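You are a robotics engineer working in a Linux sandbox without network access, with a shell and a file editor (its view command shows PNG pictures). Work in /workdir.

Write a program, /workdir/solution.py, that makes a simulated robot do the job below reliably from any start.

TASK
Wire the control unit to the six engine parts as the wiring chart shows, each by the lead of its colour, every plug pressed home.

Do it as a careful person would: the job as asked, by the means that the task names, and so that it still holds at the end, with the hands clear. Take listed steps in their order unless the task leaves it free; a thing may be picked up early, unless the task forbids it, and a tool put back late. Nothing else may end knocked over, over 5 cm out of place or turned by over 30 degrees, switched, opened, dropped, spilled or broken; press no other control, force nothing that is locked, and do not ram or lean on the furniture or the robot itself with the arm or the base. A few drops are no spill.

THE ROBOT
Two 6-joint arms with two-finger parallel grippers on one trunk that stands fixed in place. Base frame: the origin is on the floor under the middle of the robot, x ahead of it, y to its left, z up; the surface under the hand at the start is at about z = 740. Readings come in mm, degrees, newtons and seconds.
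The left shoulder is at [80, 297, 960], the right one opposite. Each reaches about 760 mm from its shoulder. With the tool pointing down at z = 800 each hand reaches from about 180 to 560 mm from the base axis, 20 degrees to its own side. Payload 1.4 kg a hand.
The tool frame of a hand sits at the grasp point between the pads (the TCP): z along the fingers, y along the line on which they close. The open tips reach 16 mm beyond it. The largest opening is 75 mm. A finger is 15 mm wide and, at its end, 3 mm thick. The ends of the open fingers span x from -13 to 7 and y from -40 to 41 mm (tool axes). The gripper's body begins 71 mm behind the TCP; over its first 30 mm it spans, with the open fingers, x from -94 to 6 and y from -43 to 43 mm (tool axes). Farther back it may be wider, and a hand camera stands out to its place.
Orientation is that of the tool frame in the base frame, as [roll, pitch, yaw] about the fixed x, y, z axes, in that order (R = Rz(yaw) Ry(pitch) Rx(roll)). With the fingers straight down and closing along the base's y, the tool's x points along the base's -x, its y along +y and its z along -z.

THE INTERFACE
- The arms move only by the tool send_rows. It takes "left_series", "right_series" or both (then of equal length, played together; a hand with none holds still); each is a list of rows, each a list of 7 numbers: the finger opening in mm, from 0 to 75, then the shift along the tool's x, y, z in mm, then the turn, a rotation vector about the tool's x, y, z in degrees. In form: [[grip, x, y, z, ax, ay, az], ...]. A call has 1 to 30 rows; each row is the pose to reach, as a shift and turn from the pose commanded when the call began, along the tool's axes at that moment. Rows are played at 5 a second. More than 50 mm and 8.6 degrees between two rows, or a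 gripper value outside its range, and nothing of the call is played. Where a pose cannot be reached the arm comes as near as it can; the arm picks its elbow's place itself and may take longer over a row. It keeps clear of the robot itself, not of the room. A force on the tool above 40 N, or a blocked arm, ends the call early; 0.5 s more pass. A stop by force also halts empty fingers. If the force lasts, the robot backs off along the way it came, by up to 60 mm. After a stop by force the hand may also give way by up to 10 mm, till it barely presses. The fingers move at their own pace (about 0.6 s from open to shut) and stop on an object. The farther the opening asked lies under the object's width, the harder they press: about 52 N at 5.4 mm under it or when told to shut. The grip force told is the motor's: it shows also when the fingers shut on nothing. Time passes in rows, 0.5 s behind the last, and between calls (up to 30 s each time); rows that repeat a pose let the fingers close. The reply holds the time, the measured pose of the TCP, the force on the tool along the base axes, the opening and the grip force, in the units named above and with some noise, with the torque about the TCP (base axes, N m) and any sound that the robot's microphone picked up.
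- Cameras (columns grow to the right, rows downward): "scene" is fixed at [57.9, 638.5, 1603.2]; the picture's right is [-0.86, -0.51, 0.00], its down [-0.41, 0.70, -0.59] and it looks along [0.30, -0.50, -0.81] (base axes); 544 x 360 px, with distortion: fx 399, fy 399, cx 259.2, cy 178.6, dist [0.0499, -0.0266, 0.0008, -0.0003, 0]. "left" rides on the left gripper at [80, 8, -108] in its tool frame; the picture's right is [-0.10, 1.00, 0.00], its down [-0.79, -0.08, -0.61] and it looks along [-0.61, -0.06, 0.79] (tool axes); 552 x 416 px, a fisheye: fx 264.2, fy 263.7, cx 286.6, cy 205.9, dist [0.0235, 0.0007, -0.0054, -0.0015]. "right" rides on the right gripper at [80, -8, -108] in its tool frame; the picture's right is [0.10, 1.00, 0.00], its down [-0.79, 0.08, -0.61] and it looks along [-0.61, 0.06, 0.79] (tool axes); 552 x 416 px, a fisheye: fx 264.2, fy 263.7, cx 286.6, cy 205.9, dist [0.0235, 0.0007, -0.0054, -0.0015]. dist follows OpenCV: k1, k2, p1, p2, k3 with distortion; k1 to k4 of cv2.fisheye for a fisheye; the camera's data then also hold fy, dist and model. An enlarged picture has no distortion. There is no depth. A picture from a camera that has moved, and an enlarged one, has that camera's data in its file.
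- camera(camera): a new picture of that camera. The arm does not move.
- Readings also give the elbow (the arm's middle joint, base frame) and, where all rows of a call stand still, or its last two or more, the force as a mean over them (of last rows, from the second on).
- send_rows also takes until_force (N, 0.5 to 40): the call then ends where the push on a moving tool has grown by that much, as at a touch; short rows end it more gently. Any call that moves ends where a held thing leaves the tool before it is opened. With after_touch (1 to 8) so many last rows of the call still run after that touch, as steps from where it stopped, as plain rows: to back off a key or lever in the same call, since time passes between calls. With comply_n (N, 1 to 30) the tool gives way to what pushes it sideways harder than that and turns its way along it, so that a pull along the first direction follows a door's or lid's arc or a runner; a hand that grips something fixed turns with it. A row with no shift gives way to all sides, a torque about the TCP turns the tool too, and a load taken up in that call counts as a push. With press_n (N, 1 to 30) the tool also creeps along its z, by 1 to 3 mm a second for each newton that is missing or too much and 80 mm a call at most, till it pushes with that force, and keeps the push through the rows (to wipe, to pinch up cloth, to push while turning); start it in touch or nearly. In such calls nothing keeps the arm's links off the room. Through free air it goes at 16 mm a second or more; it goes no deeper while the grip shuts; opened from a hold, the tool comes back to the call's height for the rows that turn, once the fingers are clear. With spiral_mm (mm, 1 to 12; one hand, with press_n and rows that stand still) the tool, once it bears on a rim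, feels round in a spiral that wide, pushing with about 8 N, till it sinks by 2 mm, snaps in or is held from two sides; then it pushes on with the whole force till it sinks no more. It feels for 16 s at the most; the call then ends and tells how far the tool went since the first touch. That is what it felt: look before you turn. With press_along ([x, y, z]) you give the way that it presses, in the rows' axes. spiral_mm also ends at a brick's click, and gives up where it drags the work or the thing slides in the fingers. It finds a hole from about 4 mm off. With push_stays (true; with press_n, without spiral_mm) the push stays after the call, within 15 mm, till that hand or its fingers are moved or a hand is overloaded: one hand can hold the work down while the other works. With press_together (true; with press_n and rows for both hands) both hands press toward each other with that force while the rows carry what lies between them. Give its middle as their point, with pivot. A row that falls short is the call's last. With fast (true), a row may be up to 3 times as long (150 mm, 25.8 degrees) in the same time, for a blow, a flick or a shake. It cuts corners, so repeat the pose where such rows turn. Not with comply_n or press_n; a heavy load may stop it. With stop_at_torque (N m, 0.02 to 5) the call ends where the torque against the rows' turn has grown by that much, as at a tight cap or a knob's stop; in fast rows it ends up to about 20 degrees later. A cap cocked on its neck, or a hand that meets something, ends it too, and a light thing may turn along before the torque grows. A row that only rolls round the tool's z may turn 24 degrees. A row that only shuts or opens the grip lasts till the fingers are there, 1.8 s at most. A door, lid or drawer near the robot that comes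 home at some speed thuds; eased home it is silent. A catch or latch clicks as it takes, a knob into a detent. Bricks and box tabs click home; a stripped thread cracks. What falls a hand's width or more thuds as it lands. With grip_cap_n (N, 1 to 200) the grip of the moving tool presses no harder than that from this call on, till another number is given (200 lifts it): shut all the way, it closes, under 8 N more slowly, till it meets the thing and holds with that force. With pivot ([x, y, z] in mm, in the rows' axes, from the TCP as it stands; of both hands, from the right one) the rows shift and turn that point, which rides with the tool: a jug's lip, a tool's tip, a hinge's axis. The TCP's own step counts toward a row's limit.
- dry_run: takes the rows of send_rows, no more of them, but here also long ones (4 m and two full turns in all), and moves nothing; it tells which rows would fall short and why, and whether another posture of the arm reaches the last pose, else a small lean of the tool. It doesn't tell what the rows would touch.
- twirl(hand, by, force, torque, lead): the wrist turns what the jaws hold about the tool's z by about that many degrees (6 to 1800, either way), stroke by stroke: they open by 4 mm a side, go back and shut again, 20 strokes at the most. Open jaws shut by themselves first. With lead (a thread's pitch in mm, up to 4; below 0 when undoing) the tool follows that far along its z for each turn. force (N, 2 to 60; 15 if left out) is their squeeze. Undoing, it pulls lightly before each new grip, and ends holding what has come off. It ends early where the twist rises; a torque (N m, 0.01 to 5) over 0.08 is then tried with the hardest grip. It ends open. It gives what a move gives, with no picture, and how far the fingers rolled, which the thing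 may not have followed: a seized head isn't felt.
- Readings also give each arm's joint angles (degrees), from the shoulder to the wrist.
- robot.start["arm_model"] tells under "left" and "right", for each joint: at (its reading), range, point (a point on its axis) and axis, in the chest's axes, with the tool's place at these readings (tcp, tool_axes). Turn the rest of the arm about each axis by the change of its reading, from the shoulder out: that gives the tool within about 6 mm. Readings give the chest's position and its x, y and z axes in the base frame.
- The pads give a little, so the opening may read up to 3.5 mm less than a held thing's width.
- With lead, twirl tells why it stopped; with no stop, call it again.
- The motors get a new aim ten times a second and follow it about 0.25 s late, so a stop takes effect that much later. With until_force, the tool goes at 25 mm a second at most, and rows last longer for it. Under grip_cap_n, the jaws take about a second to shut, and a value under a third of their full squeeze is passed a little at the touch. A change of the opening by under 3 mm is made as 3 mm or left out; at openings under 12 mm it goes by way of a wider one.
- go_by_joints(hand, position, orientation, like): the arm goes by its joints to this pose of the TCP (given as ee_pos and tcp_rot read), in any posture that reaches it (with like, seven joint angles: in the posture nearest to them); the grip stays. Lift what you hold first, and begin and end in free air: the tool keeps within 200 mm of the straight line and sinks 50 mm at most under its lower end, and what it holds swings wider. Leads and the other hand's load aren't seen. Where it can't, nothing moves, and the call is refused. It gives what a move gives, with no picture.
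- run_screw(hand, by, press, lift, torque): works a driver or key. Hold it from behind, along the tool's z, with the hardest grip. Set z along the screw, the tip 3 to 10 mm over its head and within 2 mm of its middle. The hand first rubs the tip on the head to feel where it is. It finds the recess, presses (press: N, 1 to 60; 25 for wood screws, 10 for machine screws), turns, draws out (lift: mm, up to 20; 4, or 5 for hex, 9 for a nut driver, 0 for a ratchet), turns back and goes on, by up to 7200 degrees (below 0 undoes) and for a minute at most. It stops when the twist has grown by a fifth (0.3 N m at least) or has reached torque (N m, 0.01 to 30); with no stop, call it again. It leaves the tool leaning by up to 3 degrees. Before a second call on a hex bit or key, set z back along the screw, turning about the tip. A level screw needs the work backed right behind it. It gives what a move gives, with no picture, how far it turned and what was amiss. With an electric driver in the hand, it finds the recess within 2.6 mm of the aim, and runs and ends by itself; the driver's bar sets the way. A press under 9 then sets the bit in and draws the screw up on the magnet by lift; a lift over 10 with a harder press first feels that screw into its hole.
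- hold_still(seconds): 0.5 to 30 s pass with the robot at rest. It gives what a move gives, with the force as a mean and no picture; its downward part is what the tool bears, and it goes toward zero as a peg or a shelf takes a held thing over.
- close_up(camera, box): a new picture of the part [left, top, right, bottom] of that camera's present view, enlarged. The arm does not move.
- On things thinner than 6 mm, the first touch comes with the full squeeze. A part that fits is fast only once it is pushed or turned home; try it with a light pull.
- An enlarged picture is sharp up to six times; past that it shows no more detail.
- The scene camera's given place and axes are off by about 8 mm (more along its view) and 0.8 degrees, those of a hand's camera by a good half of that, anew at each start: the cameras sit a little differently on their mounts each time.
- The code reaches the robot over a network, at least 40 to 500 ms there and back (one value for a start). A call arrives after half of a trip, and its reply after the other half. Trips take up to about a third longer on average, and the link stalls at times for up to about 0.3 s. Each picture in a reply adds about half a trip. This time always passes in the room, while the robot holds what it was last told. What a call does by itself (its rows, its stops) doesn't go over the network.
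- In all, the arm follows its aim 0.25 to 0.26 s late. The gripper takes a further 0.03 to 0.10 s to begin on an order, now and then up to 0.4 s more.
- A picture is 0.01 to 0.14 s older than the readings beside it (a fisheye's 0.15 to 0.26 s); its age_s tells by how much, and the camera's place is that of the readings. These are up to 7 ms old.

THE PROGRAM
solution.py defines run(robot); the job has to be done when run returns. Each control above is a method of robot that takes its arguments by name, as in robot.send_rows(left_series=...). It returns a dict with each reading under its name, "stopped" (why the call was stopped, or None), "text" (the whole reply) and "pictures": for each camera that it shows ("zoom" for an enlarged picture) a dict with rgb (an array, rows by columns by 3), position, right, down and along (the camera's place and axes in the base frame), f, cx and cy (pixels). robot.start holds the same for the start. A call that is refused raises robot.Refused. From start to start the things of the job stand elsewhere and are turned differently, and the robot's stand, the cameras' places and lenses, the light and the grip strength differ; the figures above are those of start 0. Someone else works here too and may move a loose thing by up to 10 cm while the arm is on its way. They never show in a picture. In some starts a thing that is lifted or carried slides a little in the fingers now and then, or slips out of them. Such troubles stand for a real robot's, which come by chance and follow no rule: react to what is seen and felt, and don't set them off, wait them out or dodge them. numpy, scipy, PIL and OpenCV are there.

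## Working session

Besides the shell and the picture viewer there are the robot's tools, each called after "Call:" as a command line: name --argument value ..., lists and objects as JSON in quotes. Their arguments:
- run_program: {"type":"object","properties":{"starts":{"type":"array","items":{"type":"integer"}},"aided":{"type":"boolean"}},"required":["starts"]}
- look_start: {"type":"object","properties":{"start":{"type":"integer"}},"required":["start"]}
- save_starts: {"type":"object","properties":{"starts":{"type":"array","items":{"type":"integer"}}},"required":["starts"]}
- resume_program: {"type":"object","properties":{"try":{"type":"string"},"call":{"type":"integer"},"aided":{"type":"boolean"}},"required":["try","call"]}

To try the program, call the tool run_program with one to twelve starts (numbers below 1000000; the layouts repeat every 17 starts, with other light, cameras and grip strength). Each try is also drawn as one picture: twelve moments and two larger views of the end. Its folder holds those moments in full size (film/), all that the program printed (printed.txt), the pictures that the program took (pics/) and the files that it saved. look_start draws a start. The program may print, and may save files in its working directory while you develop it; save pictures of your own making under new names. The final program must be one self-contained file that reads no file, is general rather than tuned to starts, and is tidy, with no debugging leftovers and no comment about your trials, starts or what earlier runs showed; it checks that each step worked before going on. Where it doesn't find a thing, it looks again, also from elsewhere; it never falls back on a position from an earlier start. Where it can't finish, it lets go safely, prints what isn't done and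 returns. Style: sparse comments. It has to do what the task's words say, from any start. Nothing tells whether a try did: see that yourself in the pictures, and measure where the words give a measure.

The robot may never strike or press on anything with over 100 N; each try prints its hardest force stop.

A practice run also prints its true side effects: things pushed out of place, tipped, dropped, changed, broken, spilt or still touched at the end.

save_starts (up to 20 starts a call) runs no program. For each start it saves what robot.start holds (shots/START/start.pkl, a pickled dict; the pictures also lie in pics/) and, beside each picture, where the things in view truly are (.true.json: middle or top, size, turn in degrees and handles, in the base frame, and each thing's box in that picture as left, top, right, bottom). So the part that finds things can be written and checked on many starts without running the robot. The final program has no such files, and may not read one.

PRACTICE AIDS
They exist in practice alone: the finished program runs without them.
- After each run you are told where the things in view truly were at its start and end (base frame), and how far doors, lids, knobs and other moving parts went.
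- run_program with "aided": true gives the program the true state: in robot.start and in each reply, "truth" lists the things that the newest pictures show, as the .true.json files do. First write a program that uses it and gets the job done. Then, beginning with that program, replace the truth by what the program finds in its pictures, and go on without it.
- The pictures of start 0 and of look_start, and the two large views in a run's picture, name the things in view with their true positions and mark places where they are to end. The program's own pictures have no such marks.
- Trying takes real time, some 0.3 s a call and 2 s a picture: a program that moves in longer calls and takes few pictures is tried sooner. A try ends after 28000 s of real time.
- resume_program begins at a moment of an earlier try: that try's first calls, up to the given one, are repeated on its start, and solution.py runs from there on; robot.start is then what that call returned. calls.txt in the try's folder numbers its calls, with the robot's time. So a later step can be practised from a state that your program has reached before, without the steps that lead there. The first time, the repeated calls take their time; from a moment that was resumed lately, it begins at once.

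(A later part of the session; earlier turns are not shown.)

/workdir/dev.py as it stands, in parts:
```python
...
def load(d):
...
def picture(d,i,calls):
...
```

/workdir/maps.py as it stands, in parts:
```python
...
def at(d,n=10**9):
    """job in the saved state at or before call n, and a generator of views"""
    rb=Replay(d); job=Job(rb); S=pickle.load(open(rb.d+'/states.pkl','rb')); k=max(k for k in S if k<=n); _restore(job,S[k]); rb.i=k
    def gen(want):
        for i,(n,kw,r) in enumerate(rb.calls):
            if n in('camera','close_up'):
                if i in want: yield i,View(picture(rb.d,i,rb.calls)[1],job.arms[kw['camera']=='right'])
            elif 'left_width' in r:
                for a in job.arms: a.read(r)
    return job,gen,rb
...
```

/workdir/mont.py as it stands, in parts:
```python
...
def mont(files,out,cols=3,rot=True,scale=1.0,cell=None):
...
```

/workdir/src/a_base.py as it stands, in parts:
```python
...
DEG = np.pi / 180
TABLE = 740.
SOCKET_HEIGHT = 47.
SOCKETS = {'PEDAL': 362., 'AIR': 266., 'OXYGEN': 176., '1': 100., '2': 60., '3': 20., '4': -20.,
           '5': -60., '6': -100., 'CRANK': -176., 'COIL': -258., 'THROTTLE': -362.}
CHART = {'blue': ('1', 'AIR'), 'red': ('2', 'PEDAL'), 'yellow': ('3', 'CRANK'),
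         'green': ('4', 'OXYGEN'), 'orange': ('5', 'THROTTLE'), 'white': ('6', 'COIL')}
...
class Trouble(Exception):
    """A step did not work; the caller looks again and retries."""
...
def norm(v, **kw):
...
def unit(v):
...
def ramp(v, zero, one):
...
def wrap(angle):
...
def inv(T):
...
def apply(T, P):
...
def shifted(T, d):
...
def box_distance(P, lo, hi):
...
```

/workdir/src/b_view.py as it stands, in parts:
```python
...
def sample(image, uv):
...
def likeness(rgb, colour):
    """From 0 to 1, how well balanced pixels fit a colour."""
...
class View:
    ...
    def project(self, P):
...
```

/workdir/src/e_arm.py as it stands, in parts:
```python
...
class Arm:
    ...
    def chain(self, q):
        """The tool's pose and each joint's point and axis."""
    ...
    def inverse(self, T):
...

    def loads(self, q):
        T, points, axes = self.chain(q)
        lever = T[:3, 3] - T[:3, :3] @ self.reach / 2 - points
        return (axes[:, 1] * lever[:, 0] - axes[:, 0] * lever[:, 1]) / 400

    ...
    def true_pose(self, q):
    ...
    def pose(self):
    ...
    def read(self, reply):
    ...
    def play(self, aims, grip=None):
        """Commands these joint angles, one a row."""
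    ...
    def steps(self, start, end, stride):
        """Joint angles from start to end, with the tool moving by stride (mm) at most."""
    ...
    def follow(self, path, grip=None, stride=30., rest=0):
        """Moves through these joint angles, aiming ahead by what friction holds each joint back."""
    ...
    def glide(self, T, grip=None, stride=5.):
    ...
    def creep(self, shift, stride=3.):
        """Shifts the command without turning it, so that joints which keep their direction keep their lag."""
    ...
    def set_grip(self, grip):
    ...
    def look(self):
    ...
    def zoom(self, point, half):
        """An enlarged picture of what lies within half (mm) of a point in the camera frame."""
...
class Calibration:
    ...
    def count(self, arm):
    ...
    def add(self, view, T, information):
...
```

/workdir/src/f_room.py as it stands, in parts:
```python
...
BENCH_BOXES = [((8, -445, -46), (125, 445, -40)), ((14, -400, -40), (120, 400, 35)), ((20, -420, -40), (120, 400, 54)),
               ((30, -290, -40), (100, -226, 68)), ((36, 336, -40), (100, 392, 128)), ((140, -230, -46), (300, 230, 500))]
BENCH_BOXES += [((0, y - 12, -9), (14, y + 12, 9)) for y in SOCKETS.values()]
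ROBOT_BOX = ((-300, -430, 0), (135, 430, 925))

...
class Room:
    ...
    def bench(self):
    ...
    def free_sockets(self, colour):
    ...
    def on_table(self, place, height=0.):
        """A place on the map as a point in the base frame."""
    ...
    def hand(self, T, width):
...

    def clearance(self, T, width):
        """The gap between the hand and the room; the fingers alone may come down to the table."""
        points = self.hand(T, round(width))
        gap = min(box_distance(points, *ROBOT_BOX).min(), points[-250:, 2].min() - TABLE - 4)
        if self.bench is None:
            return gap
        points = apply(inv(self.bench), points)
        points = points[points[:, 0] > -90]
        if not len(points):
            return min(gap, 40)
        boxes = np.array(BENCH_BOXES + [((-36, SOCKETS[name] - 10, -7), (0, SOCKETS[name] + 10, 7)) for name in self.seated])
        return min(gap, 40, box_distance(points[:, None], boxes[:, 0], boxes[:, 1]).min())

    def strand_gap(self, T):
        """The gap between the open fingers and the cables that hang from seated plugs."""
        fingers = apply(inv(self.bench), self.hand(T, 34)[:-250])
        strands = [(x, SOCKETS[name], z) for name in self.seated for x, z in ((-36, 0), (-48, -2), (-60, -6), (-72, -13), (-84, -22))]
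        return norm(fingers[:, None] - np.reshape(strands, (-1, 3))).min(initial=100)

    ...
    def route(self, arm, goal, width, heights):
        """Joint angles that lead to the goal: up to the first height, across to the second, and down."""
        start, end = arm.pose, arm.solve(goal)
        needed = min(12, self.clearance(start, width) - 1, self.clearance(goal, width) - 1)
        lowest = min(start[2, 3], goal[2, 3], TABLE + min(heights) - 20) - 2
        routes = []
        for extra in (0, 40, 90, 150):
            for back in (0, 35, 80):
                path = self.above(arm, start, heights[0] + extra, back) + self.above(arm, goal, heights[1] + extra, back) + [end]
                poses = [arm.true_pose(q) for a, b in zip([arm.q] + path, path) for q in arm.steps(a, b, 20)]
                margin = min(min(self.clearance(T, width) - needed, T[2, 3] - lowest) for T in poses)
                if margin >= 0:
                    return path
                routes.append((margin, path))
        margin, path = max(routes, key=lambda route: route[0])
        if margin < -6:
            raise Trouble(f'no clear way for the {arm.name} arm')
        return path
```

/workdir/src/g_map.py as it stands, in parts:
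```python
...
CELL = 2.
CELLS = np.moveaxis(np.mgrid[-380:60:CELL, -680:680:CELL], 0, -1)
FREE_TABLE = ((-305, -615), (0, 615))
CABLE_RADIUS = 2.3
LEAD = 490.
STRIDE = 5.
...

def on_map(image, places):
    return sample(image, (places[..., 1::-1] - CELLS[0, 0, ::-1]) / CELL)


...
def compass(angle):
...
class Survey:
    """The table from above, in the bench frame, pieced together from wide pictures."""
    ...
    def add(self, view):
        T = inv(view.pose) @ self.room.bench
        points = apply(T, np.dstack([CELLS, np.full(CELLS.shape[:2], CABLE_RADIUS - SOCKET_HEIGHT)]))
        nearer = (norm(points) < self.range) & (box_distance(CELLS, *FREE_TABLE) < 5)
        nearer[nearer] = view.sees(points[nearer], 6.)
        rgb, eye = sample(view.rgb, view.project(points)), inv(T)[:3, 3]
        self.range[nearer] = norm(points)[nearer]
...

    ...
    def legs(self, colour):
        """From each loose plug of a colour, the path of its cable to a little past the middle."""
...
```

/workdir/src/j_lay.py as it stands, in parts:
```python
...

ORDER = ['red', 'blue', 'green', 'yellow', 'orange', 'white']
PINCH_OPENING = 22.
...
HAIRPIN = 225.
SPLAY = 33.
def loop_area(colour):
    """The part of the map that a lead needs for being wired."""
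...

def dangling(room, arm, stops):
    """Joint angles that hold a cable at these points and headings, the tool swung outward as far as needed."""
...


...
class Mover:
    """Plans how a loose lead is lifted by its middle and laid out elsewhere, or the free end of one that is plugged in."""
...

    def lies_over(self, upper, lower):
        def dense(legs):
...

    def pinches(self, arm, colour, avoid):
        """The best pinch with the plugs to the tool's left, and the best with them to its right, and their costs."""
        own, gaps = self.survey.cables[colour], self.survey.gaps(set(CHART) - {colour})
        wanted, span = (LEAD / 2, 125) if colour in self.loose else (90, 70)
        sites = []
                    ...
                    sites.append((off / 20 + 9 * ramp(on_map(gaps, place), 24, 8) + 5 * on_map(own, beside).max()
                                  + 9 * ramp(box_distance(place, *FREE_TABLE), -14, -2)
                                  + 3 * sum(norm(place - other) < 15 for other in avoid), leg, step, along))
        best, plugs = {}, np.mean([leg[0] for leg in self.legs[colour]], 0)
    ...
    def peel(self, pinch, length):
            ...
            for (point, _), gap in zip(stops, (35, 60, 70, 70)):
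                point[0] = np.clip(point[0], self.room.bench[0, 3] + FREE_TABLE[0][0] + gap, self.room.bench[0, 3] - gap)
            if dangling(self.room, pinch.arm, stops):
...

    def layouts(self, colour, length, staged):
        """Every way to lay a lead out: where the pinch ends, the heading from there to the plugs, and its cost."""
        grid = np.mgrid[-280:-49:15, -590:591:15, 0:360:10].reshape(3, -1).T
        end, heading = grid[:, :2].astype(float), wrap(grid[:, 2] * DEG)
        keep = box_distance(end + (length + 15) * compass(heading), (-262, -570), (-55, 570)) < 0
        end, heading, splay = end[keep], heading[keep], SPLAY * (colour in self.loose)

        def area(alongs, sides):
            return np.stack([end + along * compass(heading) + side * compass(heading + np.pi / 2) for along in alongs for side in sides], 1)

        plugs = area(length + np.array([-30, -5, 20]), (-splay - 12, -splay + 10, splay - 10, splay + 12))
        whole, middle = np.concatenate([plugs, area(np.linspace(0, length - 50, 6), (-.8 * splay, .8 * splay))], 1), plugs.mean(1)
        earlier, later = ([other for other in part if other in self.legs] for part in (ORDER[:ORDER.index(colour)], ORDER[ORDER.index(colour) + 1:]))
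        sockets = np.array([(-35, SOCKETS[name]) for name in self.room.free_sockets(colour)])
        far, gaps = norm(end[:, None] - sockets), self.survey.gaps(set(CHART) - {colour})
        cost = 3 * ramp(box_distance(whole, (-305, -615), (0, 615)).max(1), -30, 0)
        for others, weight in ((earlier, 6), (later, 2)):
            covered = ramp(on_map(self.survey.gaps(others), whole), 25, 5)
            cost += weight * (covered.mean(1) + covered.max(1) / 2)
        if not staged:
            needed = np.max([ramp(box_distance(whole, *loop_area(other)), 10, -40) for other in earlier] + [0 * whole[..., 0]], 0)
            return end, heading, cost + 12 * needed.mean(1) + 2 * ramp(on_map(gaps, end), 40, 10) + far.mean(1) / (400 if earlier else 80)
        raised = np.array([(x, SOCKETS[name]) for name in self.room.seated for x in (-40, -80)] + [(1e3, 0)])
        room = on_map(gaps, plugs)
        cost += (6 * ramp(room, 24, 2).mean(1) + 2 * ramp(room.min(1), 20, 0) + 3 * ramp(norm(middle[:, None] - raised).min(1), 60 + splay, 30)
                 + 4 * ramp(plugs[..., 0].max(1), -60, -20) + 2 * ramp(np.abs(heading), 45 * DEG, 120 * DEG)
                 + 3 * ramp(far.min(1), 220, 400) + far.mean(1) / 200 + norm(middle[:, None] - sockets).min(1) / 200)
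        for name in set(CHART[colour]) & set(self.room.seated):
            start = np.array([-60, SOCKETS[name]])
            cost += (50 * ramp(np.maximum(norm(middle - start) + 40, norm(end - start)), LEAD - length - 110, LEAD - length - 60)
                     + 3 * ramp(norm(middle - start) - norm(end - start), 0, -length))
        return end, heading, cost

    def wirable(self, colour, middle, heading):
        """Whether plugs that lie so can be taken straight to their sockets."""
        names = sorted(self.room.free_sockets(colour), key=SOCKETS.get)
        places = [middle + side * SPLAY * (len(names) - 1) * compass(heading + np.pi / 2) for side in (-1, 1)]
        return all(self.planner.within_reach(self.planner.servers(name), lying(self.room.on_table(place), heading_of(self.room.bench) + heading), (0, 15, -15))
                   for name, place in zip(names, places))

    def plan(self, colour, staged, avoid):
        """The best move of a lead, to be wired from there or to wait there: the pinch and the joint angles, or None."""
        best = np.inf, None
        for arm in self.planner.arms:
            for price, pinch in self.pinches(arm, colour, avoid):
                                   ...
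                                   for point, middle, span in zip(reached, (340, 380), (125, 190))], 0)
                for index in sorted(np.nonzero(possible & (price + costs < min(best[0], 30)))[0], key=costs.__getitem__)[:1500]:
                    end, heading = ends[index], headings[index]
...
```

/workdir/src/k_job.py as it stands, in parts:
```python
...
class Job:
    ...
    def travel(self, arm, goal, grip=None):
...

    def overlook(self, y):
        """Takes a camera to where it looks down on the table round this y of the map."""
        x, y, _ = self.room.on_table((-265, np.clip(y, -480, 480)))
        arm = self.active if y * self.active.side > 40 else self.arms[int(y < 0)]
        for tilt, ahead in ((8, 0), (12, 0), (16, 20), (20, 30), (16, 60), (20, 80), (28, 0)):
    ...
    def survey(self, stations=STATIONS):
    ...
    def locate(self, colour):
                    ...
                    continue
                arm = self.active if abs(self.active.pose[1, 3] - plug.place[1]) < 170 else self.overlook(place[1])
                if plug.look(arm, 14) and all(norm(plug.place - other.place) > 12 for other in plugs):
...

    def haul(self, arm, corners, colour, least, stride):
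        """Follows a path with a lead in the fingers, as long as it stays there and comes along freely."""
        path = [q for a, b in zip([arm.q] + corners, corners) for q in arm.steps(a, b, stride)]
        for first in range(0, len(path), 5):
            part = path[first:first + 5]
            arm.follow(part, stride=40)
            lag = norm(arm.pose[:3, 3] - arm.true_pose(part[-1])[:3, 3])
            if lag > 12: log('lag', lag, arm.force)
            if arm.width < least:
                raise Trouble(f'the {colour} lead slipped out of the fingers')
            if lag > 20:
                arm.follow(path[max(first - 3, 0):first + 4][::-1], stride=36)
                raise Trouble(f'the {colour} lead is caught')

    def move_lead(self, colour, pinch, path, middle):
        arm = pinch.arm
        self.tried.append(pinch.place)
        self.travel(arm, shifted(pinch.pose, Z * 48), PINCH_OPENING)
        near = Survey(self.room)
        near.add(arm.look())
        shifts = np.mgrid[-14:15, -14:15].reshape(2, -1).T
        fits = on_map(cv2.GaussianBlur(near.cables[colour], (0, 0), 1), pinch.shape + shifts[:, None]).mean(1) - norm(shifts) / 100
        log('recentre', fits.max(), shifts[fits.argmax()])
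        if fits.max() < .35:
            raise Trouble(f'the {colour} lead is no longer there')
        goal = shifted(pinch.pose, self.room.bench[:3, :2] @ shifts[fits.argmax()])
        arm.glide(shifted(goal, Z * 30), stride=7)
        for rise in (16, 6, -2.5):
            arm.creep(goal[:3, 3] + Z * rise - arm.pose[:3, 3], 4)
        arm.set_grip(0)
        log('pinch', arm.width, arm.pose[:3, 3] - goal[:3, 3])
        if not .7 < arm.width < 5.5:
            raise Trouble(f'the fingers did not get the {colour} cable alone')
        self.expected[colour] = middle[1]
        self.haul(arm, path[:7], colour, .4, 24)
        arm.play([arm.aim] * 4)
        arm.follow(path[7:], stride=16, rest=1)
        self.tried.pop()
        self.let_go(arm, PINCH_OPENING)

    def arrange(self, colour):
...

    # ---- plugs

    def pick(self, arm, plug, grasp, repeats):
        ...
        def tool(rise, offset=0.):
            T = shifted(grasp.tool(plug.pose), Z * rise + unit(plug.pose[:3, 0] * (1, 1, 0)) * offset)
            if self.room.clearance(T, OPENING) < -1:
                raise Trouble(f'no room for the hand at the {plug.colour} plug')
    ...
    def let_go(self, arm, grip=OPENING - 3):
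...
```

```bash
cd /workdir; python3 - <<'E'
import re
def sub(f,a,b,n=1):
    p='src/'+f+'.py'; s=open(p).read(); assert s.count(a)>=1,(f,a); 
    if n: assert s.count(a)==n,(f,a,s.count(a))
    open(p,'w').write(s.replace(a,b))
# --- arm / room
sub('e_arm','''    def loads(self, q):''','''    def motor(self, T):
        """The middle of the motor that stands out ahead of the wrist."""
        _, points, axes = self.chain(self.inverse(T))
        return points[4] - 75 * axes[4]

    def loads(self, q):''')
sub('f_room',"ROBOT_BOX = ((-300, -430, 0), (135, 430, 925))","ROBOT_BOX = ((-300, -450, 0), (160, 450, 905))\nMOTOR_RADIUS = 40.")
s=open('src/f_room.py').read()
a=s.index('    def clearance'); b=s.index('    def strand_gap')
s=s[:a]+'''    def clearance(self, arm, T, width):
        """The gap between the hand and the room; the fingers alone may come down to the table."""
        points, motor = self.hand(T, round(width)), arm.motor(T)
        gap = min(box_distance(points, *ROBOT_BOX).min(), points[-250:, 2].min() - TABLE - 4, motor[2] - MOTOR_RADIUS - TABLE, 40)
        if self.bench is None:
            return gap
        points, motor = apply(inv(self.bench), points), apply(inv(self.bench), motor)
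        boxes = np.array(BENCH_BOXES + [((-36, SOCKETS[name] - 10, -7), (0, SOCKETS[name] + 10, 7)) for name in self.seated])
        return min(box_distance(points[points[:, 0] > -90, None], boxes[:, 0], boxes[:, 1]).min(initial=gap),
                   box_distance(motor, boxes[:, 0], boxes[:, 1]).min() - MOTOR_RADIUS)

'''+s[b:]
s=s.replace('self.clearance(','self.clearance(arm, ')
open('src/f_room.py','w').write(s)
for f in('i_plan','j_lay','k_job'):
    p='src/'+f+'.py'; s=open(p).read(); s=s.replace('room.clearance(','room.clearance(arm, '); open(p,'w').write(s)
# --- map
sub('g_map','np.mgrid[-380:60:CELL','np.mgrid[-380:140:CELL')
sub('g_map','FREE_TABLE = ((-305, -615), (0, 615))\n','NEAR_EDGE, TABLE_END = -305., 615.\n')
sub('g_map','''def on_map(''','''def edge_gap(places):
    return np.minimum(places[..., 0] - NEAR_EDGE, TABLE_END - np.abs(places[..., 1]))


def bench_gap(places):
    return box_distance(places, (0, -452), (400, 452))


def on_map(''')
sub('g_map','(box_distance(CELLS, *FREE_TABLE) < 5)','(np.minimum(edge_gap(CELLS), bench_gap(CELLS)) > -5)')
# --- mover
s=open('src/j_lay.py').read()
s=s.replace("'yellow', 'orange', 'white']","'yellow', 'white', 'orange']")
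a=s.index('    def lies_over'); b=s.index('    def pinches')
s=s[:a]+'''    def course(self, colour):
        """A loose lead's legs, in steps of a millimetre."""
        return [np.stack([np.interp(np.arange(0, len(leg) - 1, 1 / STRIDE), np.arange(len(leg)), axis) for axis in leg.T], -1)
                for leg in self.legs[colour]]

    def crossings(self, a, b):
        """Where two leads meet, with the stretch of each round that place."""
        found = []
        for one in self.course(a):
            for two in self.course(b):
                apart = norm(one[:, None] - two)
                while apart.min() < 2.5:
                    i, j = np.unravel_index(apart.argmin(), apart.shape)
                    if all(norm(one[i] - place) > 20 for place, _, _ in found):
                        found.append((one[i], one[max(i - 25, 0):i + 26], two[max(j - 25, 0):j + 26]))
                    apart[max(i - 30, 0):i + 31] = np.inf
        return found

    def in_the_way(self, colour, places):
        """How far places lie where earlier leads are yet to be wired. Leads for the right-hand parts wait to the right of them."""
        shares = [np.zeros(places.shape[:-1])]
        for other in set(ORDER[:ORDER.index(colour)]) & set(self.legs):
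            lo, hi = loop_area(other)
            shares.append(ramp(lo[1] - places[..., 1] if rightward(colour) else box_distance(places, lo, hi), 10, -40))
        return np.max(shares, 0)

    def blockers(self, colour):
        """The loose leads that have to go before this one is wired, the last in the order first."""
        shares = [(other, self.in_the_way(other, np.vstack(self.legs[other])).mean()) for other in ORDER[:ORDER.index(colour):-1] if other in self.loose]
        log('blockers', [share for share in shares if share[1] > 0])
        return [other for other, share in shares if share > .2]

'''+s[b:]
s=s.replace('''def dangling(''','''def rightward(colour):
    return SOCKETS[CHART[colour][1]] < 0


def covered(view, room, colour, stretch):
    """Over what length a stretch of cable is hidden in an enlarged picture."""
    across = unit(np.gradient(stretch, axis=0))[:, ::-1] * (1, -1)
    places = stretch[:, None] + np.arange(-8, 8.1, .5)[:, None] * across[:, None]
    points = apply(inv(view.pose) @ room.bench, np.dstack([places, np.full(places.shape[:2], 4 - SOCKET_HEIGHT)]))
    widths = gaussian_filter1d(likeness(sample(view.rgb, view.project(points)), colour).sum(1), 1)
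    return ramp(widths, .7 * min(np.percentile(widths, 70), 10) + .1, 0).sum()


def dangling(''')
s=s.replace("(LEAD / 2, 125) if","(LEAD / 2, 170) if")
s=s.replace("9 * ramp(box_distance(place, *FREE_TABLE), -14, -2)","9 * ramp(min(edge_gap(place), bench_gap(place) - 6), 14, 2)")
s=s.replace("+ 3 * sum(norm(place - other) < 15 for other in avoid)","+ 4 * sum(norm(place - other) < 25 for other in avoid)")
s=s.replace("self.room.bench[0, 3] + FREE_TABLE[0][0] + gap","self.room.bench[0, 3] + NEAR_EDGE + gap")
a=s.index('    def layouts'); b=s.index('    def wirable')
s=s[:a]+'''    def layouts(self, colour, length, staged):
        """Every way to lay a lead out: where the pinch ends, the heading from there to the plugs, and its cost."""
        grid = np.mgrid[-280:36:15, -590:591:15, 0:360:10].reshape(3, -1).T
        end, heading = grid[:, :2].astype(float), wrap(grid[:, 2] * DEG)
        keep = (box_distance(end + (length + 15) * compass(heading), (-255, -570), (-50, 570)) < 0) & (bench_gap(end) > 45)
        end, heading, splay = end[keep], heading[keep], SPLAY * (colour in self.loose)

        def area(alongs, sides):
            return np.stack([end + along * compass(heading) + side * compass(heading + np.pi / 2) for along in alongs for side in sides], 1)

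        plugs = area(length + np.array([-30, -5, 20]), (-splay - 12, -splay + 10, splay - 10, splay + 12))
        whole, middle = np.concatenate([plugs, area(np.linspace(0, length - 50, 6), (-.8 * splay, .8 * splay))], 1), plugs.mean(1)
        others = [other for other in ORDER if other != colour]
        earlier = [other for other in ORDER[:ORDER.index(colour)] if other in self.legs]
        sockets = np.array([(-35, SOCKETS[name]) for name in self.room.free_sockets(colour)])
        far, gaps = norm(end[:, None] - sockets), self.survey.gaps(others)
        cost = 4 * ramp(edge_gap(whole).min(1), 40, 0) + 5 * ramp(edge_gap(plugs).min(1), 55, 10) + 3 * ramp(bench_gap(whole).min(1), 30, 0)
        for leads, weight in ((earlier, 5), (others, 2)):
            overlap = ramp(on_map(self.survey.gaps(leads), whole), 25, 5)
            cost += weight * (overlap.mean(1) + overlap.max(1) / 2)
        if not staged:
            if rightward(colour):
                away = (.7 * end[:, 1] + .3 * middle[:, 1] + TABLE_END) / 100
            else:
                away = far.mean(1) / 400
            return end, heading, cost + away + 8 * self.in_the_way(colour, whole).mean(1) + 2 * ramp(on_map(gaps, end), 40, 10)
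        raised = np.array([(x, SOCKETS[name]) for name in self.room.seated for x in (-40, -80)] + [(1e3, 0)])
        room = on_map(gaps, plugs)
        cost += (6 * ramp(room, 24, 2).mean(1) + 2 * ramp(room.min(1), 20, 0) + 3 * ramp(norm(middle[:, None] - raised).min(1), 60 + splay, 30)
                 + 4 * ramp(plugs[..., 0].max(1), -60, -20) + 2 * ramp(np.abs(heading), 45 * DEG, 120 * DEG)
                 + 3 * ramp(far.min(1), 220, 400) + far.mean(1) / 200 + norm(middle[:, None] - sockets).min(1) / 200)
        for other in set(others) - set(self.legs):
            cost += 8 * ramp(box_distance(plugs, *loop_area(other)).min(1), 30, -15)
        for name in set(CHART[colour]) & set(self.room.seated):
            start = np.array([-60, SOCKETS[name]])
            cost += (50 * ramp(np.maximum(norm(middle - start) + 40, norm(end - start)), LEAD - length - 110, LEAD - length - 60)
                     + 3 * ramp(norm(middle - start) - norm(end - start), 0, -length))
        return end, heading, cost

'''+s[b:]
s=s.replace("def plan(self, colour, staged, avoid):","def plan(self, colour, staged, avoid, limit=40):").replace("best = np.inf, None\n        for arm in self.planner.arms","best = limit, None\n        for arm in self.planner.arms").replace("min(best[0], 30)","best[0]")
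open('src/j_lay.py','w').write(s)
E
cat > sim.py <<'E'
"""sim.py RUN... : plays the lead-moving plan on a painted map"""
from maps import *
COL={'red':(0,0,220),'blue':(220,60,0),'green':(0,160,0),'yellow':(0,220,230),'orange':(0,120,255),'white':(255,255,255)}
_log=log
def log(*a): pass
def px(P): return np.int32(np.round((np.asarray(P)[:,::-1]-CELLS[0,0,::-1])/CELL))
def paint(S,c,line,plugs):
    S.cables[c][:]=0; S.bodies[c][:]=0
    cv2.polylines(S.cables[c],[px(line)],False,1.,2)
    for p in plugs:
        for m in(S.cables[c],S.bodies[c]): cv2.circle(m,tuple(map(int,px([p])[0])),6,1.,-1)
def hairpin(end,h,length):
    u,v=compass(h),compass(h+np.pi/2); off=length-HAIRPIN
    t=np.linspace(-np.pi/2,np.pi/2,12)
    line=np.array([end+u*length+v*30]+[end+u*(28-28*np.cos(a))-v*28*np.sin(a) for a in t]+[end+u*(length-2*off)-v*30])
    return line,[line[0],line[-1]]
def show(S,t):
    im=np.full((*CELLS.shape[:2],3),40,np.uint8); im[np.minimum(edge_gap(CELLS),bench_gap(CELLS))>0]=(90,110,130)
    for c in CHART: im[S.cables[c]>.5]=COL[c]
    im=cv2.resize(im[28:225,20:660][::-1,::-1],None,fx=.6,fy=.6,interpolation=cv2.INTER_AREA); cv2.putText(im,t,(60,12),0,.45,(0,255,255),1); return im
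ims=[]
for d in sys.argv[1:]:
    job,gen,rb=at(d); job.room.seated.clear(); S=Survey(job.room)
    idx=[i for i,c in enumerate(rb.calls) if c[0]=='camera']; first=min(pickle.load(open(rb.d+'/states.pkl','rb')))
    for i,v in gen([i for i in idx if i>=first][:5]): S.add(v)
    job.survey=lambda *a:S; job.lies_over=lambda *a:False; out=[]
    def move_lead(c,pinch,path,middle):
        end,h,length,price,cost=pinch.goal; paint(S,c,*hairpin(end,h*DEG,length))
        out.append(f"{'s' if job.staged==c else 'p'}{c[0].upper()}{pinch.arm.name[0]}({price:.0f}+{cost:.0f} y{middle[1]:.0f})")
    job.move_lead=move_lead; t=time.time()
    for c in ORDER:
        for k in range(12):
            try: job.arrange(c)
            except Trouble as e: out.append('!'+str(e))
            if job.staged==c: break
        if c in('red','blue','yellow','white'): ims.append(show(S,d[-2:]+' '+c))
        ys=[SOCKETS[n] for n in CHART[c]]; t_=np.linspace(0,np.pi,30); depth=-loop_area(c)[0][0]
        paint(S,c,np.c_[-depth*np.sin(t_)**.8,np.mean(ys)+np.ptp(ys)/2*np.cos(t_)],[])
        for n in CHART[c]: job.room.seated[n]=c
    print(d[-2:],' '.join(out),round(time.time()-t))
mont(ims,'v/m%s.png'%os.environ.get('N',''),4,rot=False)
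E
python3 - <<'E'
p='/workdir/src/k_job.py'; s=open(p).read()
a=s.index('    def haul'); b=s.index('    # ---- plugs')
s=s[:a]+'''    def haul(self, arm, corners, colour, least, stride):
        """Follows a path with a lead in the fingers; one that does not come along freely is put back."""
        path = [q for a, b in zip([arm.q] + corners, corners) for q in arm.steps(a, b, stride)]
        for first in range(0, len(path), 5):
            part = path[first:first + 5]
            arm.follow(part, stride=40)
            lag = norm(arm.pose[:3, 3] - arm.true_pose(part[-1])[:3, 3])
            if lag > 12: log('lag', lag, arm.force)
            if arm.width < least:
                raise Trouble(f'the {colour} lead slipped out of the fingers')
            if lag > 20:
                arm.follow(path[:first + 4][::-1], stride=36)
                self.let_go(arm)
                raise Trouble(f'the {colour} lead is caught')

    def find_cable(self, arm, colour, pinch):
        """The pinch's pose, moved to where the cable is seen from close by."""
        goal, shape = pinch.pose, pinch.shape
        shifts = np.mgrid[-40:41, -40:41].reshape(2, -1).T
        for _ in range(3):
            self.travel(arm, shifted(goal, Z * 48), PINCH_OPENING)
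            near = Survey(self.room)
            near.add(arm.look())
            fits = on_map(cv2.GaussianBlur(near.cables[colour], (0, 0), 1), shape + shifts[:, None]).mean(1)
            crowding = ramp(on_map(near.gaps(set(CHART) - {colour}), shape[2] + shifts), 16, 6)
            best = (fits - norm(shifts) / 100 - .3 * crowding).argmax()
            log('recentre', fits[best], shifts[best], crowding[best])
            goal, shape = shifted(goal, self.room.bench[:3, :2] @ shifts[best]), shape + shifts[best]
            if fits[best] < .4 or self.room.clearance(arm, goal, PINCH_OPENING) < 0:
                break
            if norm(shifts[best]) < 14:
                return goal
        raise Trouble(f'the {colour} lead is no longer there')

    def move_lead(self, colour, pinch, path, middle):
        arm = pinch.arm
        self.tried.append(pinch.place)
        goal = self.find_cable(arm, colour, pinch)
        arm.glide(shifted(goal, Z * 30), stride=7)
        for rise in (16, 6, -2.5):
            arm.creep(goal[:3, 3] + Z * rise - arm.pose[:3, 3], 4)
        for _ in range(2):
            if arm.pose[2, 3] - arm.true_pose(arm.aim)[2, 3] > 14 or arm.pose[2, 3] - goal[2, 3] > 1.2:
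                break
            arm.creep(-3 * Z)
        arm.set_grip(0)
        log('pinch', arm.width, arm.pose[:3, 3] - goal[:3, 3], arm.force)
        if not 1.2 < arm.width < 5.5:
            raise Trouble(f'the fingers did not get the {colour} cable alone')
        self.expected[colour] = middle[1]
        self.haul(arm, path[:7], colour, .4, 24)
        arm.play([arm.aim] * 4)
        arm.follow(path[7:], stride=16, rest=1)
        self.tried.pop()
        self.let_go(arm, PINCH_OPENING)

    def lies_over(self, mover, upper, lower):
        """Whether a close look at their crossings shows one lead to hide the other."""
        votes = []
        for place, *stretches in mover.crossings(upper, lower)[:3]:
            arm = self.overlook(place[1], 60)
            view = arm.zoom(apply(inv(arm.pose @ arm.mount), self.room.on_table(place)), 50)
            votes.append(covered(view, self.room, lower, stretches[1]) - covered(view, self.room, upper, stretches[0]))
            log('over', upper, lower, place, votes[-1])
        return np.clip(votes, -4, 4).sum() > 1

    def uppermost(self, mover, colour, below=()):
        """The lead to move first so that this one comes free."""
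        for other in mover.loose:
            if other not in (colour, *below) and self.lies_over(mover, other, colour):
                return self.uppermost(mover, other, (colour, *below))
        return colour

    def arrange(self, colour):
        """Makes one move toward this lead's lying on top, ready to be wired, with no other lead in its way."""
        mover = Mover(self.planner, self.survey())
        if not mover.legs[colour]:
            raise Trouble(f'no loose {colour} plug in sight')
        self.expected[colour] = mover.legs[colour][0][0, 1]
        for other in mover.blockers(colour) * (colour in mover.loose) + [colour]:
            first = self.uppermost(mover, other) if self.counts['cleared', colour, other] < 3 else colour
            if colour != first and self.counts['cleared', colour, first] < 3:
                self.counts['cleared', colour, first] += 1
                move = mover.plan(first, False, self.tried)
                if move:
                    log('PLAN park', first, move[0].arm.name, move[0].place, move[0].goal)
                    return self.move_lead(first, *move)
        self.counts['staged', colour] += 1
        fussy = colour in mover.loose and self.counts['staged', colour] < 3
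        move = mover.plan(colour, True, self.tried, 12 if fussy else 30)
        ready = move is not None or not fussy
        move = move or mover.plan(colour, False, self.tried)
        if not move:
            self.staged = colour
            self.counts['staged', colour] += 3
            raise Trouble(f'no way to move the {colour} lead')
        log('PLAN stage', colour, ready, move[0].arm.name, move[0].place, move[0].goal)
        self.staged = colour if ready else None
        try:
            self.move_lead(colour, *move)
        except Trouble:
            self.staged = None if fussy else colour
            raise

'''+s[b:]
s=s.replace('''    def overlook(self, y):
        """Takes a camera to where it looks down on the table round this y of the map."""
        x, y, _ = self.room.on_table((-265, np.clip(y, -480, 480)))
''','''    def overlook(self, y, slack=0):
        """Takes a camera to where it looks down on the table round this y of the map."""
        x, y, _ = self.room.on_table((-265, np.clip(y, -480, 480)))
        if abs(self.active.pose[1, 3] - y) < slack:
            return self.active
''').replace("arm = self.active if abs(self.active.pose[1, 3] - plug.place[1]) < 170 else self.overlook(place[1])","arm = self.overlook(place[1], 170)")
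open(p,'w').write(s)
E
(N=1 python3 sim.py 027_start2{0,2,3,4,5} & N=2 python3 sim.py 027_start2{6,7,8,9} 027_start30; wait) 2>&1 | tail -20
```

```text
PLAN stage blue True right [-128.52 -436.93] ([-235. -290.] 60.0 250.0 1.25 8.22)
legs yellow ((1.99 [-184. -264.]) (1.98 [-230. -260.]) (1.51 [-198. -444.]) (1.51 [-198. -382.]))
legs green ((1.98 [-200.  216.]) (1.96 [-244.  204.]))
legs orange ((1.9 [-216. -544.]) (1.9 [-164. -484.]))
legs white ((1.9 [-160. -476.]) (1.9 [-100. -524.]))
blockers ()
PLAN stage green True left [-290.4   425.25] ([-220.   70.] -60.0 225.0 0.0 2.22)
legs yellow ((1.99 [-184. -264.]) (1.98 [-230. -260.]) (1.51 [-198. -444.]) (1.51 [-198. -382.]))
legs orange ((1.9 [-216. -544.]) (1.9 [-164. -484.]))
legs white ((1.9 [-160. -476.]) (1.9 [-100. -524.]))
blockers ()
PLAN stage yellow True right [-221.97 -486.17] ([-235. -290.] 50.0 230.0 1.15 4.3)
legs orange ((1.9 [-216. -544.]) (1.9 [-164. -484.]))
legs white ((1.9 [-160. -476.]) (1.9 [-100. -524.]))
blockers ()
PLAN stage white True right [-106.06 -287.13] ([-220. -170.] -60.0 225.0 0.0 2.2)
legs orange ((1.9 [-216. -544.]) (1.9 [-164. -484.]))
blockers ()
PLAN stage orange True right [  29.48 -530.14] ([-235. -275.] -60.0 230.0 0.65 2.37)
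25 pOl(6+16 y-286) sWl(1+15 y-234) sWl(1+15 y-234) sRl(1+3 y345) pOr(2+6 y-515) pWl(1+11 y-202) pWr(2+9 y-525) sBr(1+8 y-73) sGl(0+2 y-125) sYr(1+4 y-114) sWr(0+2 y-365) sOr(1+2 y-474) 17
```

```bash
cd /workdir; sed -i 's/^def log(\*a): pass/import dev; dev.log=lambda *a:None/; s/job.room.seated.clear();/job.room.seated.clear(); job.staged=None; job.counts.clear(); job.tried.clear();/' sim.py; (N=1 python3 sim.py 027_start2{0,2,3,4,5} & N=2 python3 sim.py 027_start2{6,7,8,9} 027_start30; wait) 2>&1 | tail -20; python3 -c "
import cv2,numpy as np;cv2.imwrite('v/m.png',np.vstack([cv2.imread('v/m1.png'),cv2.imread('v/m2.png')]))"
```

```text
26 pOr(1+3 y-540) pWl(3+15 y-103) pWl(0+15 y-96) pWl(0+14 y112) sRl(1+4 y496) pWr(0+3 y-415) sBr(2+9 y-39) sGl(0+2 y-95) sYr(2+3 y-241) sWr(1+7 y-245) sOr(0+2 y-470) 17
27 pOr(4+7 y-300) pWl(0+16 y-231) pWr(0+5 y-545) pGl(0+1 y532) sRl(2+2 y361) sBr(0+7 y-35) sGl(0+3 y-57) sYr(0+3 y-118) sWr(0+3 y-392) sOr(0+2 y-470) 16
28 pOl(2+18 y9) pOl(0+14 y130) pOr(0+1 y-468) pWl(1+15 y120) pWr(0+5 y-506) pGl(0+1 y512) sRl(0+3 y337) pBr(9+3 y-467) sBl(0+3 y-114) sGl(0+2 y-110) sYr(0+3 y-110) pWr(9+3 y-180) sWr(4+3 y-353) sOr(0+2 y-470) 26
29 pOl(1+15 y-126) pOr(0+7 y-510) pWl(0+14 y-126) pWr(1+9 y-521) sRl(1+2 y370) sBr(1+9 y-46) sGl(1+2 y-95) sYr(0+3 y-108) sWr(0+2 y-312) sOr(0+2 y-470) 16
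30 pOl(2+14 y-320) pOr(1+6 y-412) pWl(1+13 y-320) pWr(0+8 y-535) sRl(1+2 y382) sBr(0+8 y-65) sGl(0+2 y-95) sYr(0+3 y-116) sWr(0+3 y-342) sOr(0+3 y-369) 16
20 pOl(1+18 y-125) pOl(0+18 y-125) pOl(0+18 y-125) pWl(0+17 y-271) pWr(0+7 y-513) sRl(0+3 y505) pOl(0+14 y-120) pOr(2+8 y-310) sBr(1+8 y-37) sGl(0+2 y-95) sYr(4+7 y-116) sWr(2+3 y-505) sOr(0+2 y-474) 21
22 pOl(0+19 y359) pOl(1+17 y395) pOr(4+7 y-322) pWl(1+16 y74) pWr(6+8 y-230) sRl(2+3 y435) pBr(2+1 y25) sBl(4+4 y-36) sGl(1+2 y-108) sYr(1+4 y-90) sWr(0+5 y-272) sOr(0+2 y-486) 23
23 pOr(0+4 y-463) pWl(1+16 y-116) pWr(0+8 y-510) sRl(7+3 y405) sBr(4+8 y-39) sGl(0+2 y-95) sYr(0+3 y-110) sWr(0+2 y-365) sOr(0+3 y-338) 17
24 pOl(1+16 y-85) pOl(0+15 y-92) pOl(0+15 y-92) pWl(1+17 y-243) pWr(1+3 y-531) sRl(0+3 y517) pOl(2+14 y-170) pOr(0+8 y-415) sBr(0+8 y-35) sGl(0+2 y-95) sYr(0+3 y-113) sWr(0+3 y-321) sOr(2+3 y-509) 20
25 pOl(6+16 y-286) pOr(2+6 y-515) pWl(1+13 y-292) pWr(0+8 y-353) sRl(0+2 y367) sBr(2+8 y-31) sGl(0+2 y-125) sYr(1+4 y-114) sWr(1+2 y-417) sOr(1+2 y-474) 16
```

View /workdir/v/m.png

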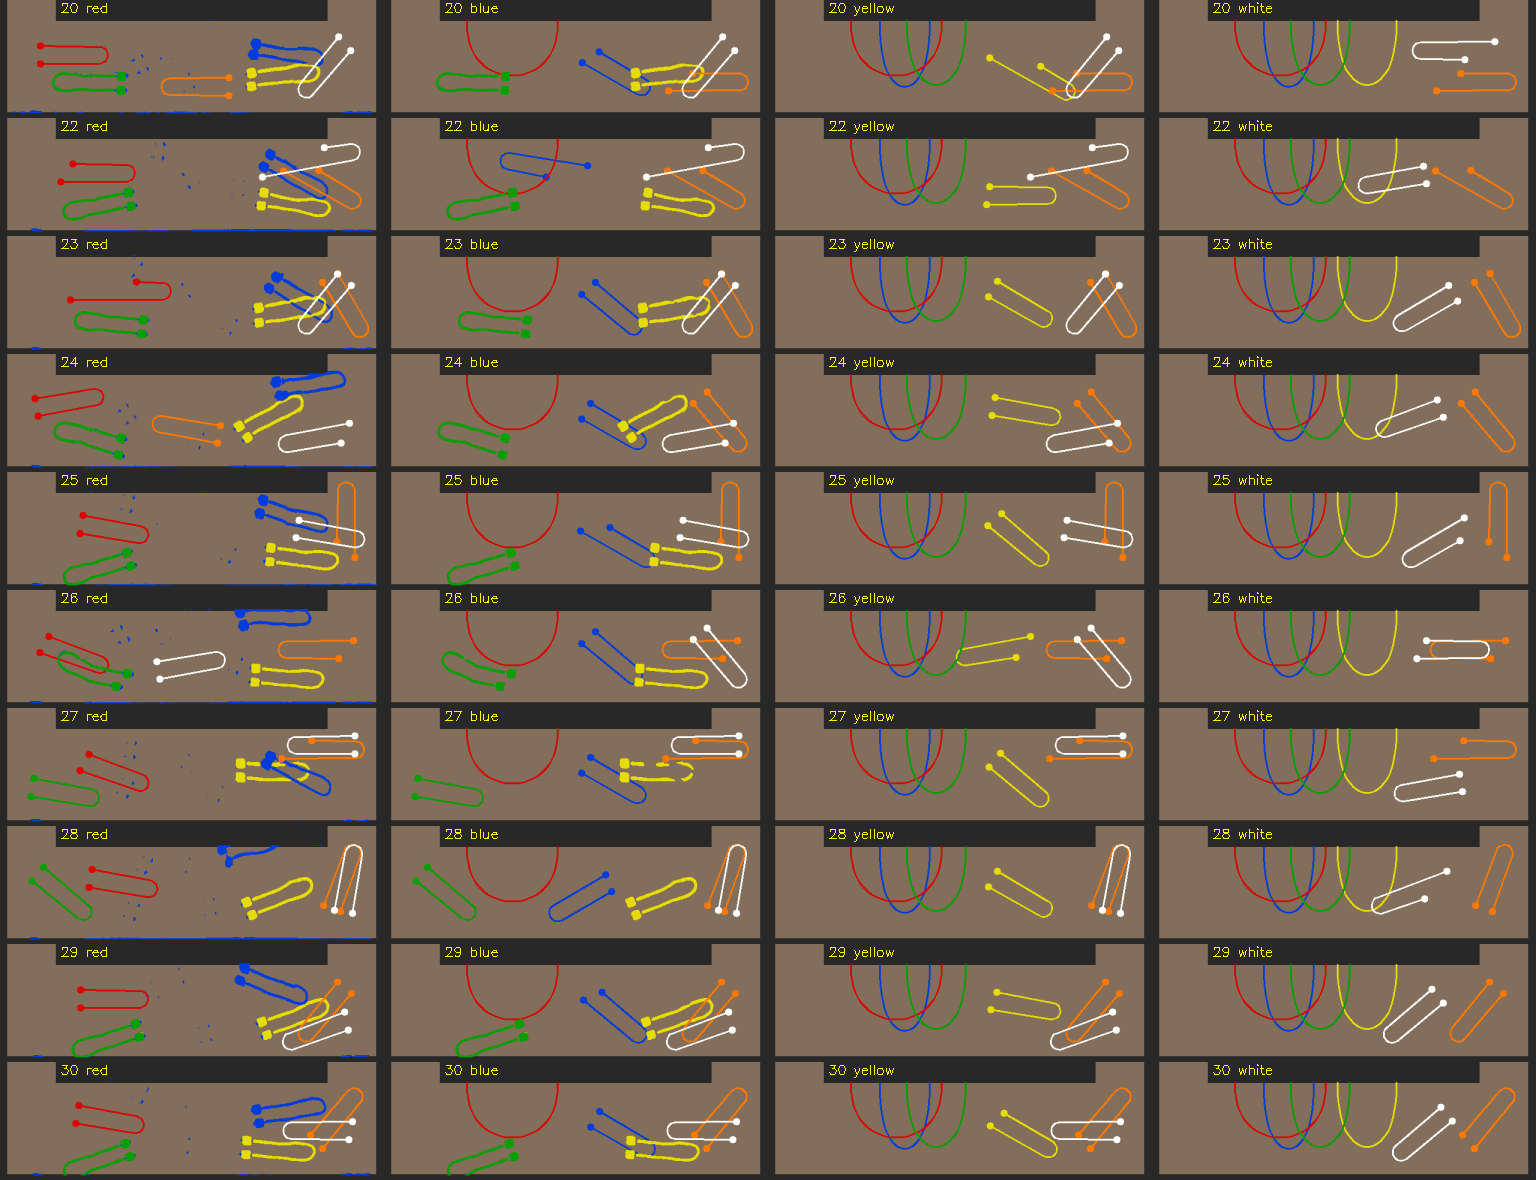

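```bash
cd /workdir; python3 - <<'E'
p='src/j_lay.py'; s=open(p).read()
a=s.index('    def in_the_way'); b=s.index('    def pinches')
s=s[:a]+'''    def blockers(self, colour):
        """The loose leads that have to go before this one is wired.

        The last lead is taken across to the right before any loop blocks the middle."""
        shares = {}
        for other in reversed(ORDER):
            if other in self.loose and other != colour:
                across = other == ORDER[-1] and loop_area(colour)[0][1] < 0
                area = ((-400, loop_area(ORDER[-2])[0][1]), (200, 700)) if across else loop_area(colour)
                shares[other] = within(np.vstack(self.legs[other]), area).mean()
        log('blockers', [share for share in shares.items() if share[1] > 0])
        return [other for other, share in shares.items() if share > .2]

'''+s[b:]
s=s.replace('''def rightward(colour):
    return SOCKETS[CHART[colour][1]] < 0
''','''def within(places, area):
    return ramp(box_distance(places, *area), 10, -40)
''')
a=s.index('        cost = 4 * ramp(edge_gap'); b=s.index('        raised = ')
s=s[:a]+'''        cost = 2 * ramp(np.minimum(edge_gap(whole), bench_gap(whole)).min(1), 30, 0) + 5 * ramp(edge_gap(plugs).min(1), 55, 10)
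        for leads, weight in ((earlier, 6), (others, 2)):
            overlap = ramp(on_map(self.survey.gaps(leads), whole), 25, 5)
            cost += weight * (overlap.mean(1) + overlap.max(1) / 2)
        if not staged:
            needed = [within(whole, loop_area(other)).mean(1) for other in earlier] + [0 * cost]
            away = (end[:, 1] + middle[:, 1]) / 250 + 5 if colour in ORDER[-2:] and (colour == ORDER[-1] or not earlier) else far.mean(1) / 400
            return end, heading, (cost + away + 10 * needed[0] + 6 * np.max(needed, 0) + 2 * ramp(on_map(gaps, end), 40, 10)
                                  + 3 * ramp(edge_gap(whole).min(1), 45, 5))
'''+s[b:]
s=s.replace("cost += 8 * ramp(box_distance(plugs, *loop_area(other)).min(1), 30, -15)","cost += staged * ramp(box_distance(plugs, *loop_area(other)).min(1), 30, -15)")
s=s.replace("def plan(self, colour, staged, avoid, limit=40):","def plan(self, colour, staged, avoid):").replace("best = limit, None","best = 30, None")
open(p,'w').write(s)
p='src/k_job.py'; s=open(p).read()
s=s.replace("mover.plan(colour, True, self.tried, 12 if fussy else 30)","mover.plan(colour, 40 if fussy else 8, self.tried)")
open(p,'w').write(s)
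E
sed -i "s/('red','blue','yellow','white')/('blue','green','white','orange')/" sim.py
(N=1 python3 sim.py 027_start2{0,2,3,4,5} & N=2 python3 sim.py 027_start2{6,7,8,9} 027_start30; wait) 2>&1 | tail -20; python3 -c "
import cv2,numpy as np;cv2.imwrite('v/m.png',np.vstack([cv2.imread('v/m1.png'),cv2.imread('v/m2.png')]))"
```

```text
26 pWl(3+7 y-103) sRl(1+4 y496) sBr(2+13 y-70) pOr(2+1 y-320) pWl(2+2 y465) sGl(0+2 y-95) sYr(1+3 y-104) pWl(0+6 y-177) !no way to move the white lead sOr(0+3 y-338) 18
27 pOl(2+10 y141) pWl(0+5 y528) pGl(0+2 y517) sRl(2+3 y376) sBr(0+7 y-43) pOr(0+3 y-445) sGl(0+2 y-57) sYr(0+3 y-118) pWl(0+5 y-231) sWr(0+2 y-312) sOr(1+2 y-487) 24
28 pWl(1+4 y450) pGl(0+3 y512) sRl(0+3 y337) sBl(10+10 y486) pOl(3+9 y-219) pOr(0+3 y-515) sGl(0+2 y-110) sYr(0+3 y-110) sWl(0+26 y-246) sOr(1+2 y-474) 22
29 pWl(0+3 y405) sRl(1+3 y325) pOl(3+8 y-161) sBr(1+10 y-46) pOr(2+2 y-530) sGl(1+2 y-57) sYr(0+3 y-110) pWl(0+6 y-170) sWr(0+3 y-351) sOr(4+3 y-507) 21
30 pOl(2+9 y-106) pOl(0+9 y-92) pOl(0+9 y-92) pWl(1+5 y408) sRl(1+3 y296) pOl(2+8 y-111) sBr(0+9 y-163) pOl(1+6 y-315) pOr(2+1 y-369) sGl(0+2 y-57) sYr(0+3 y-110) sWl(0+3 y-305) sOr(2+3 y-367) 26
20 pWl(1+4 y525) pWl(0+4 y526) pWl(0+4 y521) sRl(1+3 y-125) sBr(0+7 y-43) pOl(1+8 y-122) pOl(0+8 y-127) pOl(0+8 y-127) sGl(0+4 y-47) pOl(1+8 y68) pOl(0+8 y70) pOl(0+8 y70) sYr(0+3 y-110) pOl(0+8 y28) pOl(0+8 y28) pOl(0+8 y28) sWl(2+4 y-266) pOl(0+5 y-275) sOr(0+2 y-470) 36
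22 pWl(1+4 y450) sRl(3+3 y341) sBr(0+9 y-40) pOl(0+9 y-166) pOl(1+9 y-174) pOr(1+2 y-535) sGl(1+2 y-108) sYr(1+3 y-255) pWl(0+6 y-167) sWr(0+4 y-272) sOr(0+2 y-486) 23
23 pWl(1+4 y450) sRl(7+4 y280) sBr(2+5 y-159) pOr(1+2 y-540) sGl(0+2 y-57) sYr(0+3 y-110) pWl(0+7 y-80) sWr(3+3 y-496) sOr(0+2 y-470) 22
24 pWl(1+6 y460) sRl(0+4 y295) pOl(3+9 y-195) sBr(0+13 y-35) pOr(0+2 y-515) sGl(0+2 y-95) sYr(0+3 y-110) pWl(0+6 y-177) sWl(1+27 y-249) sOr(1+2 y-470) 20
25 pOl(6+10 y535) pOl(0+10 y532) pOl(0+10 y532) pWl(1+5 y450) sRl(0+3 y116) sBr(0+7 y-35) pOl(1+7 y-285) pOr(0+2 y-530) sGl(0+2 y-125) sYr(1+4 y-129) sWl(0+4 y-260) sOr(0+2 y-470) 20
```

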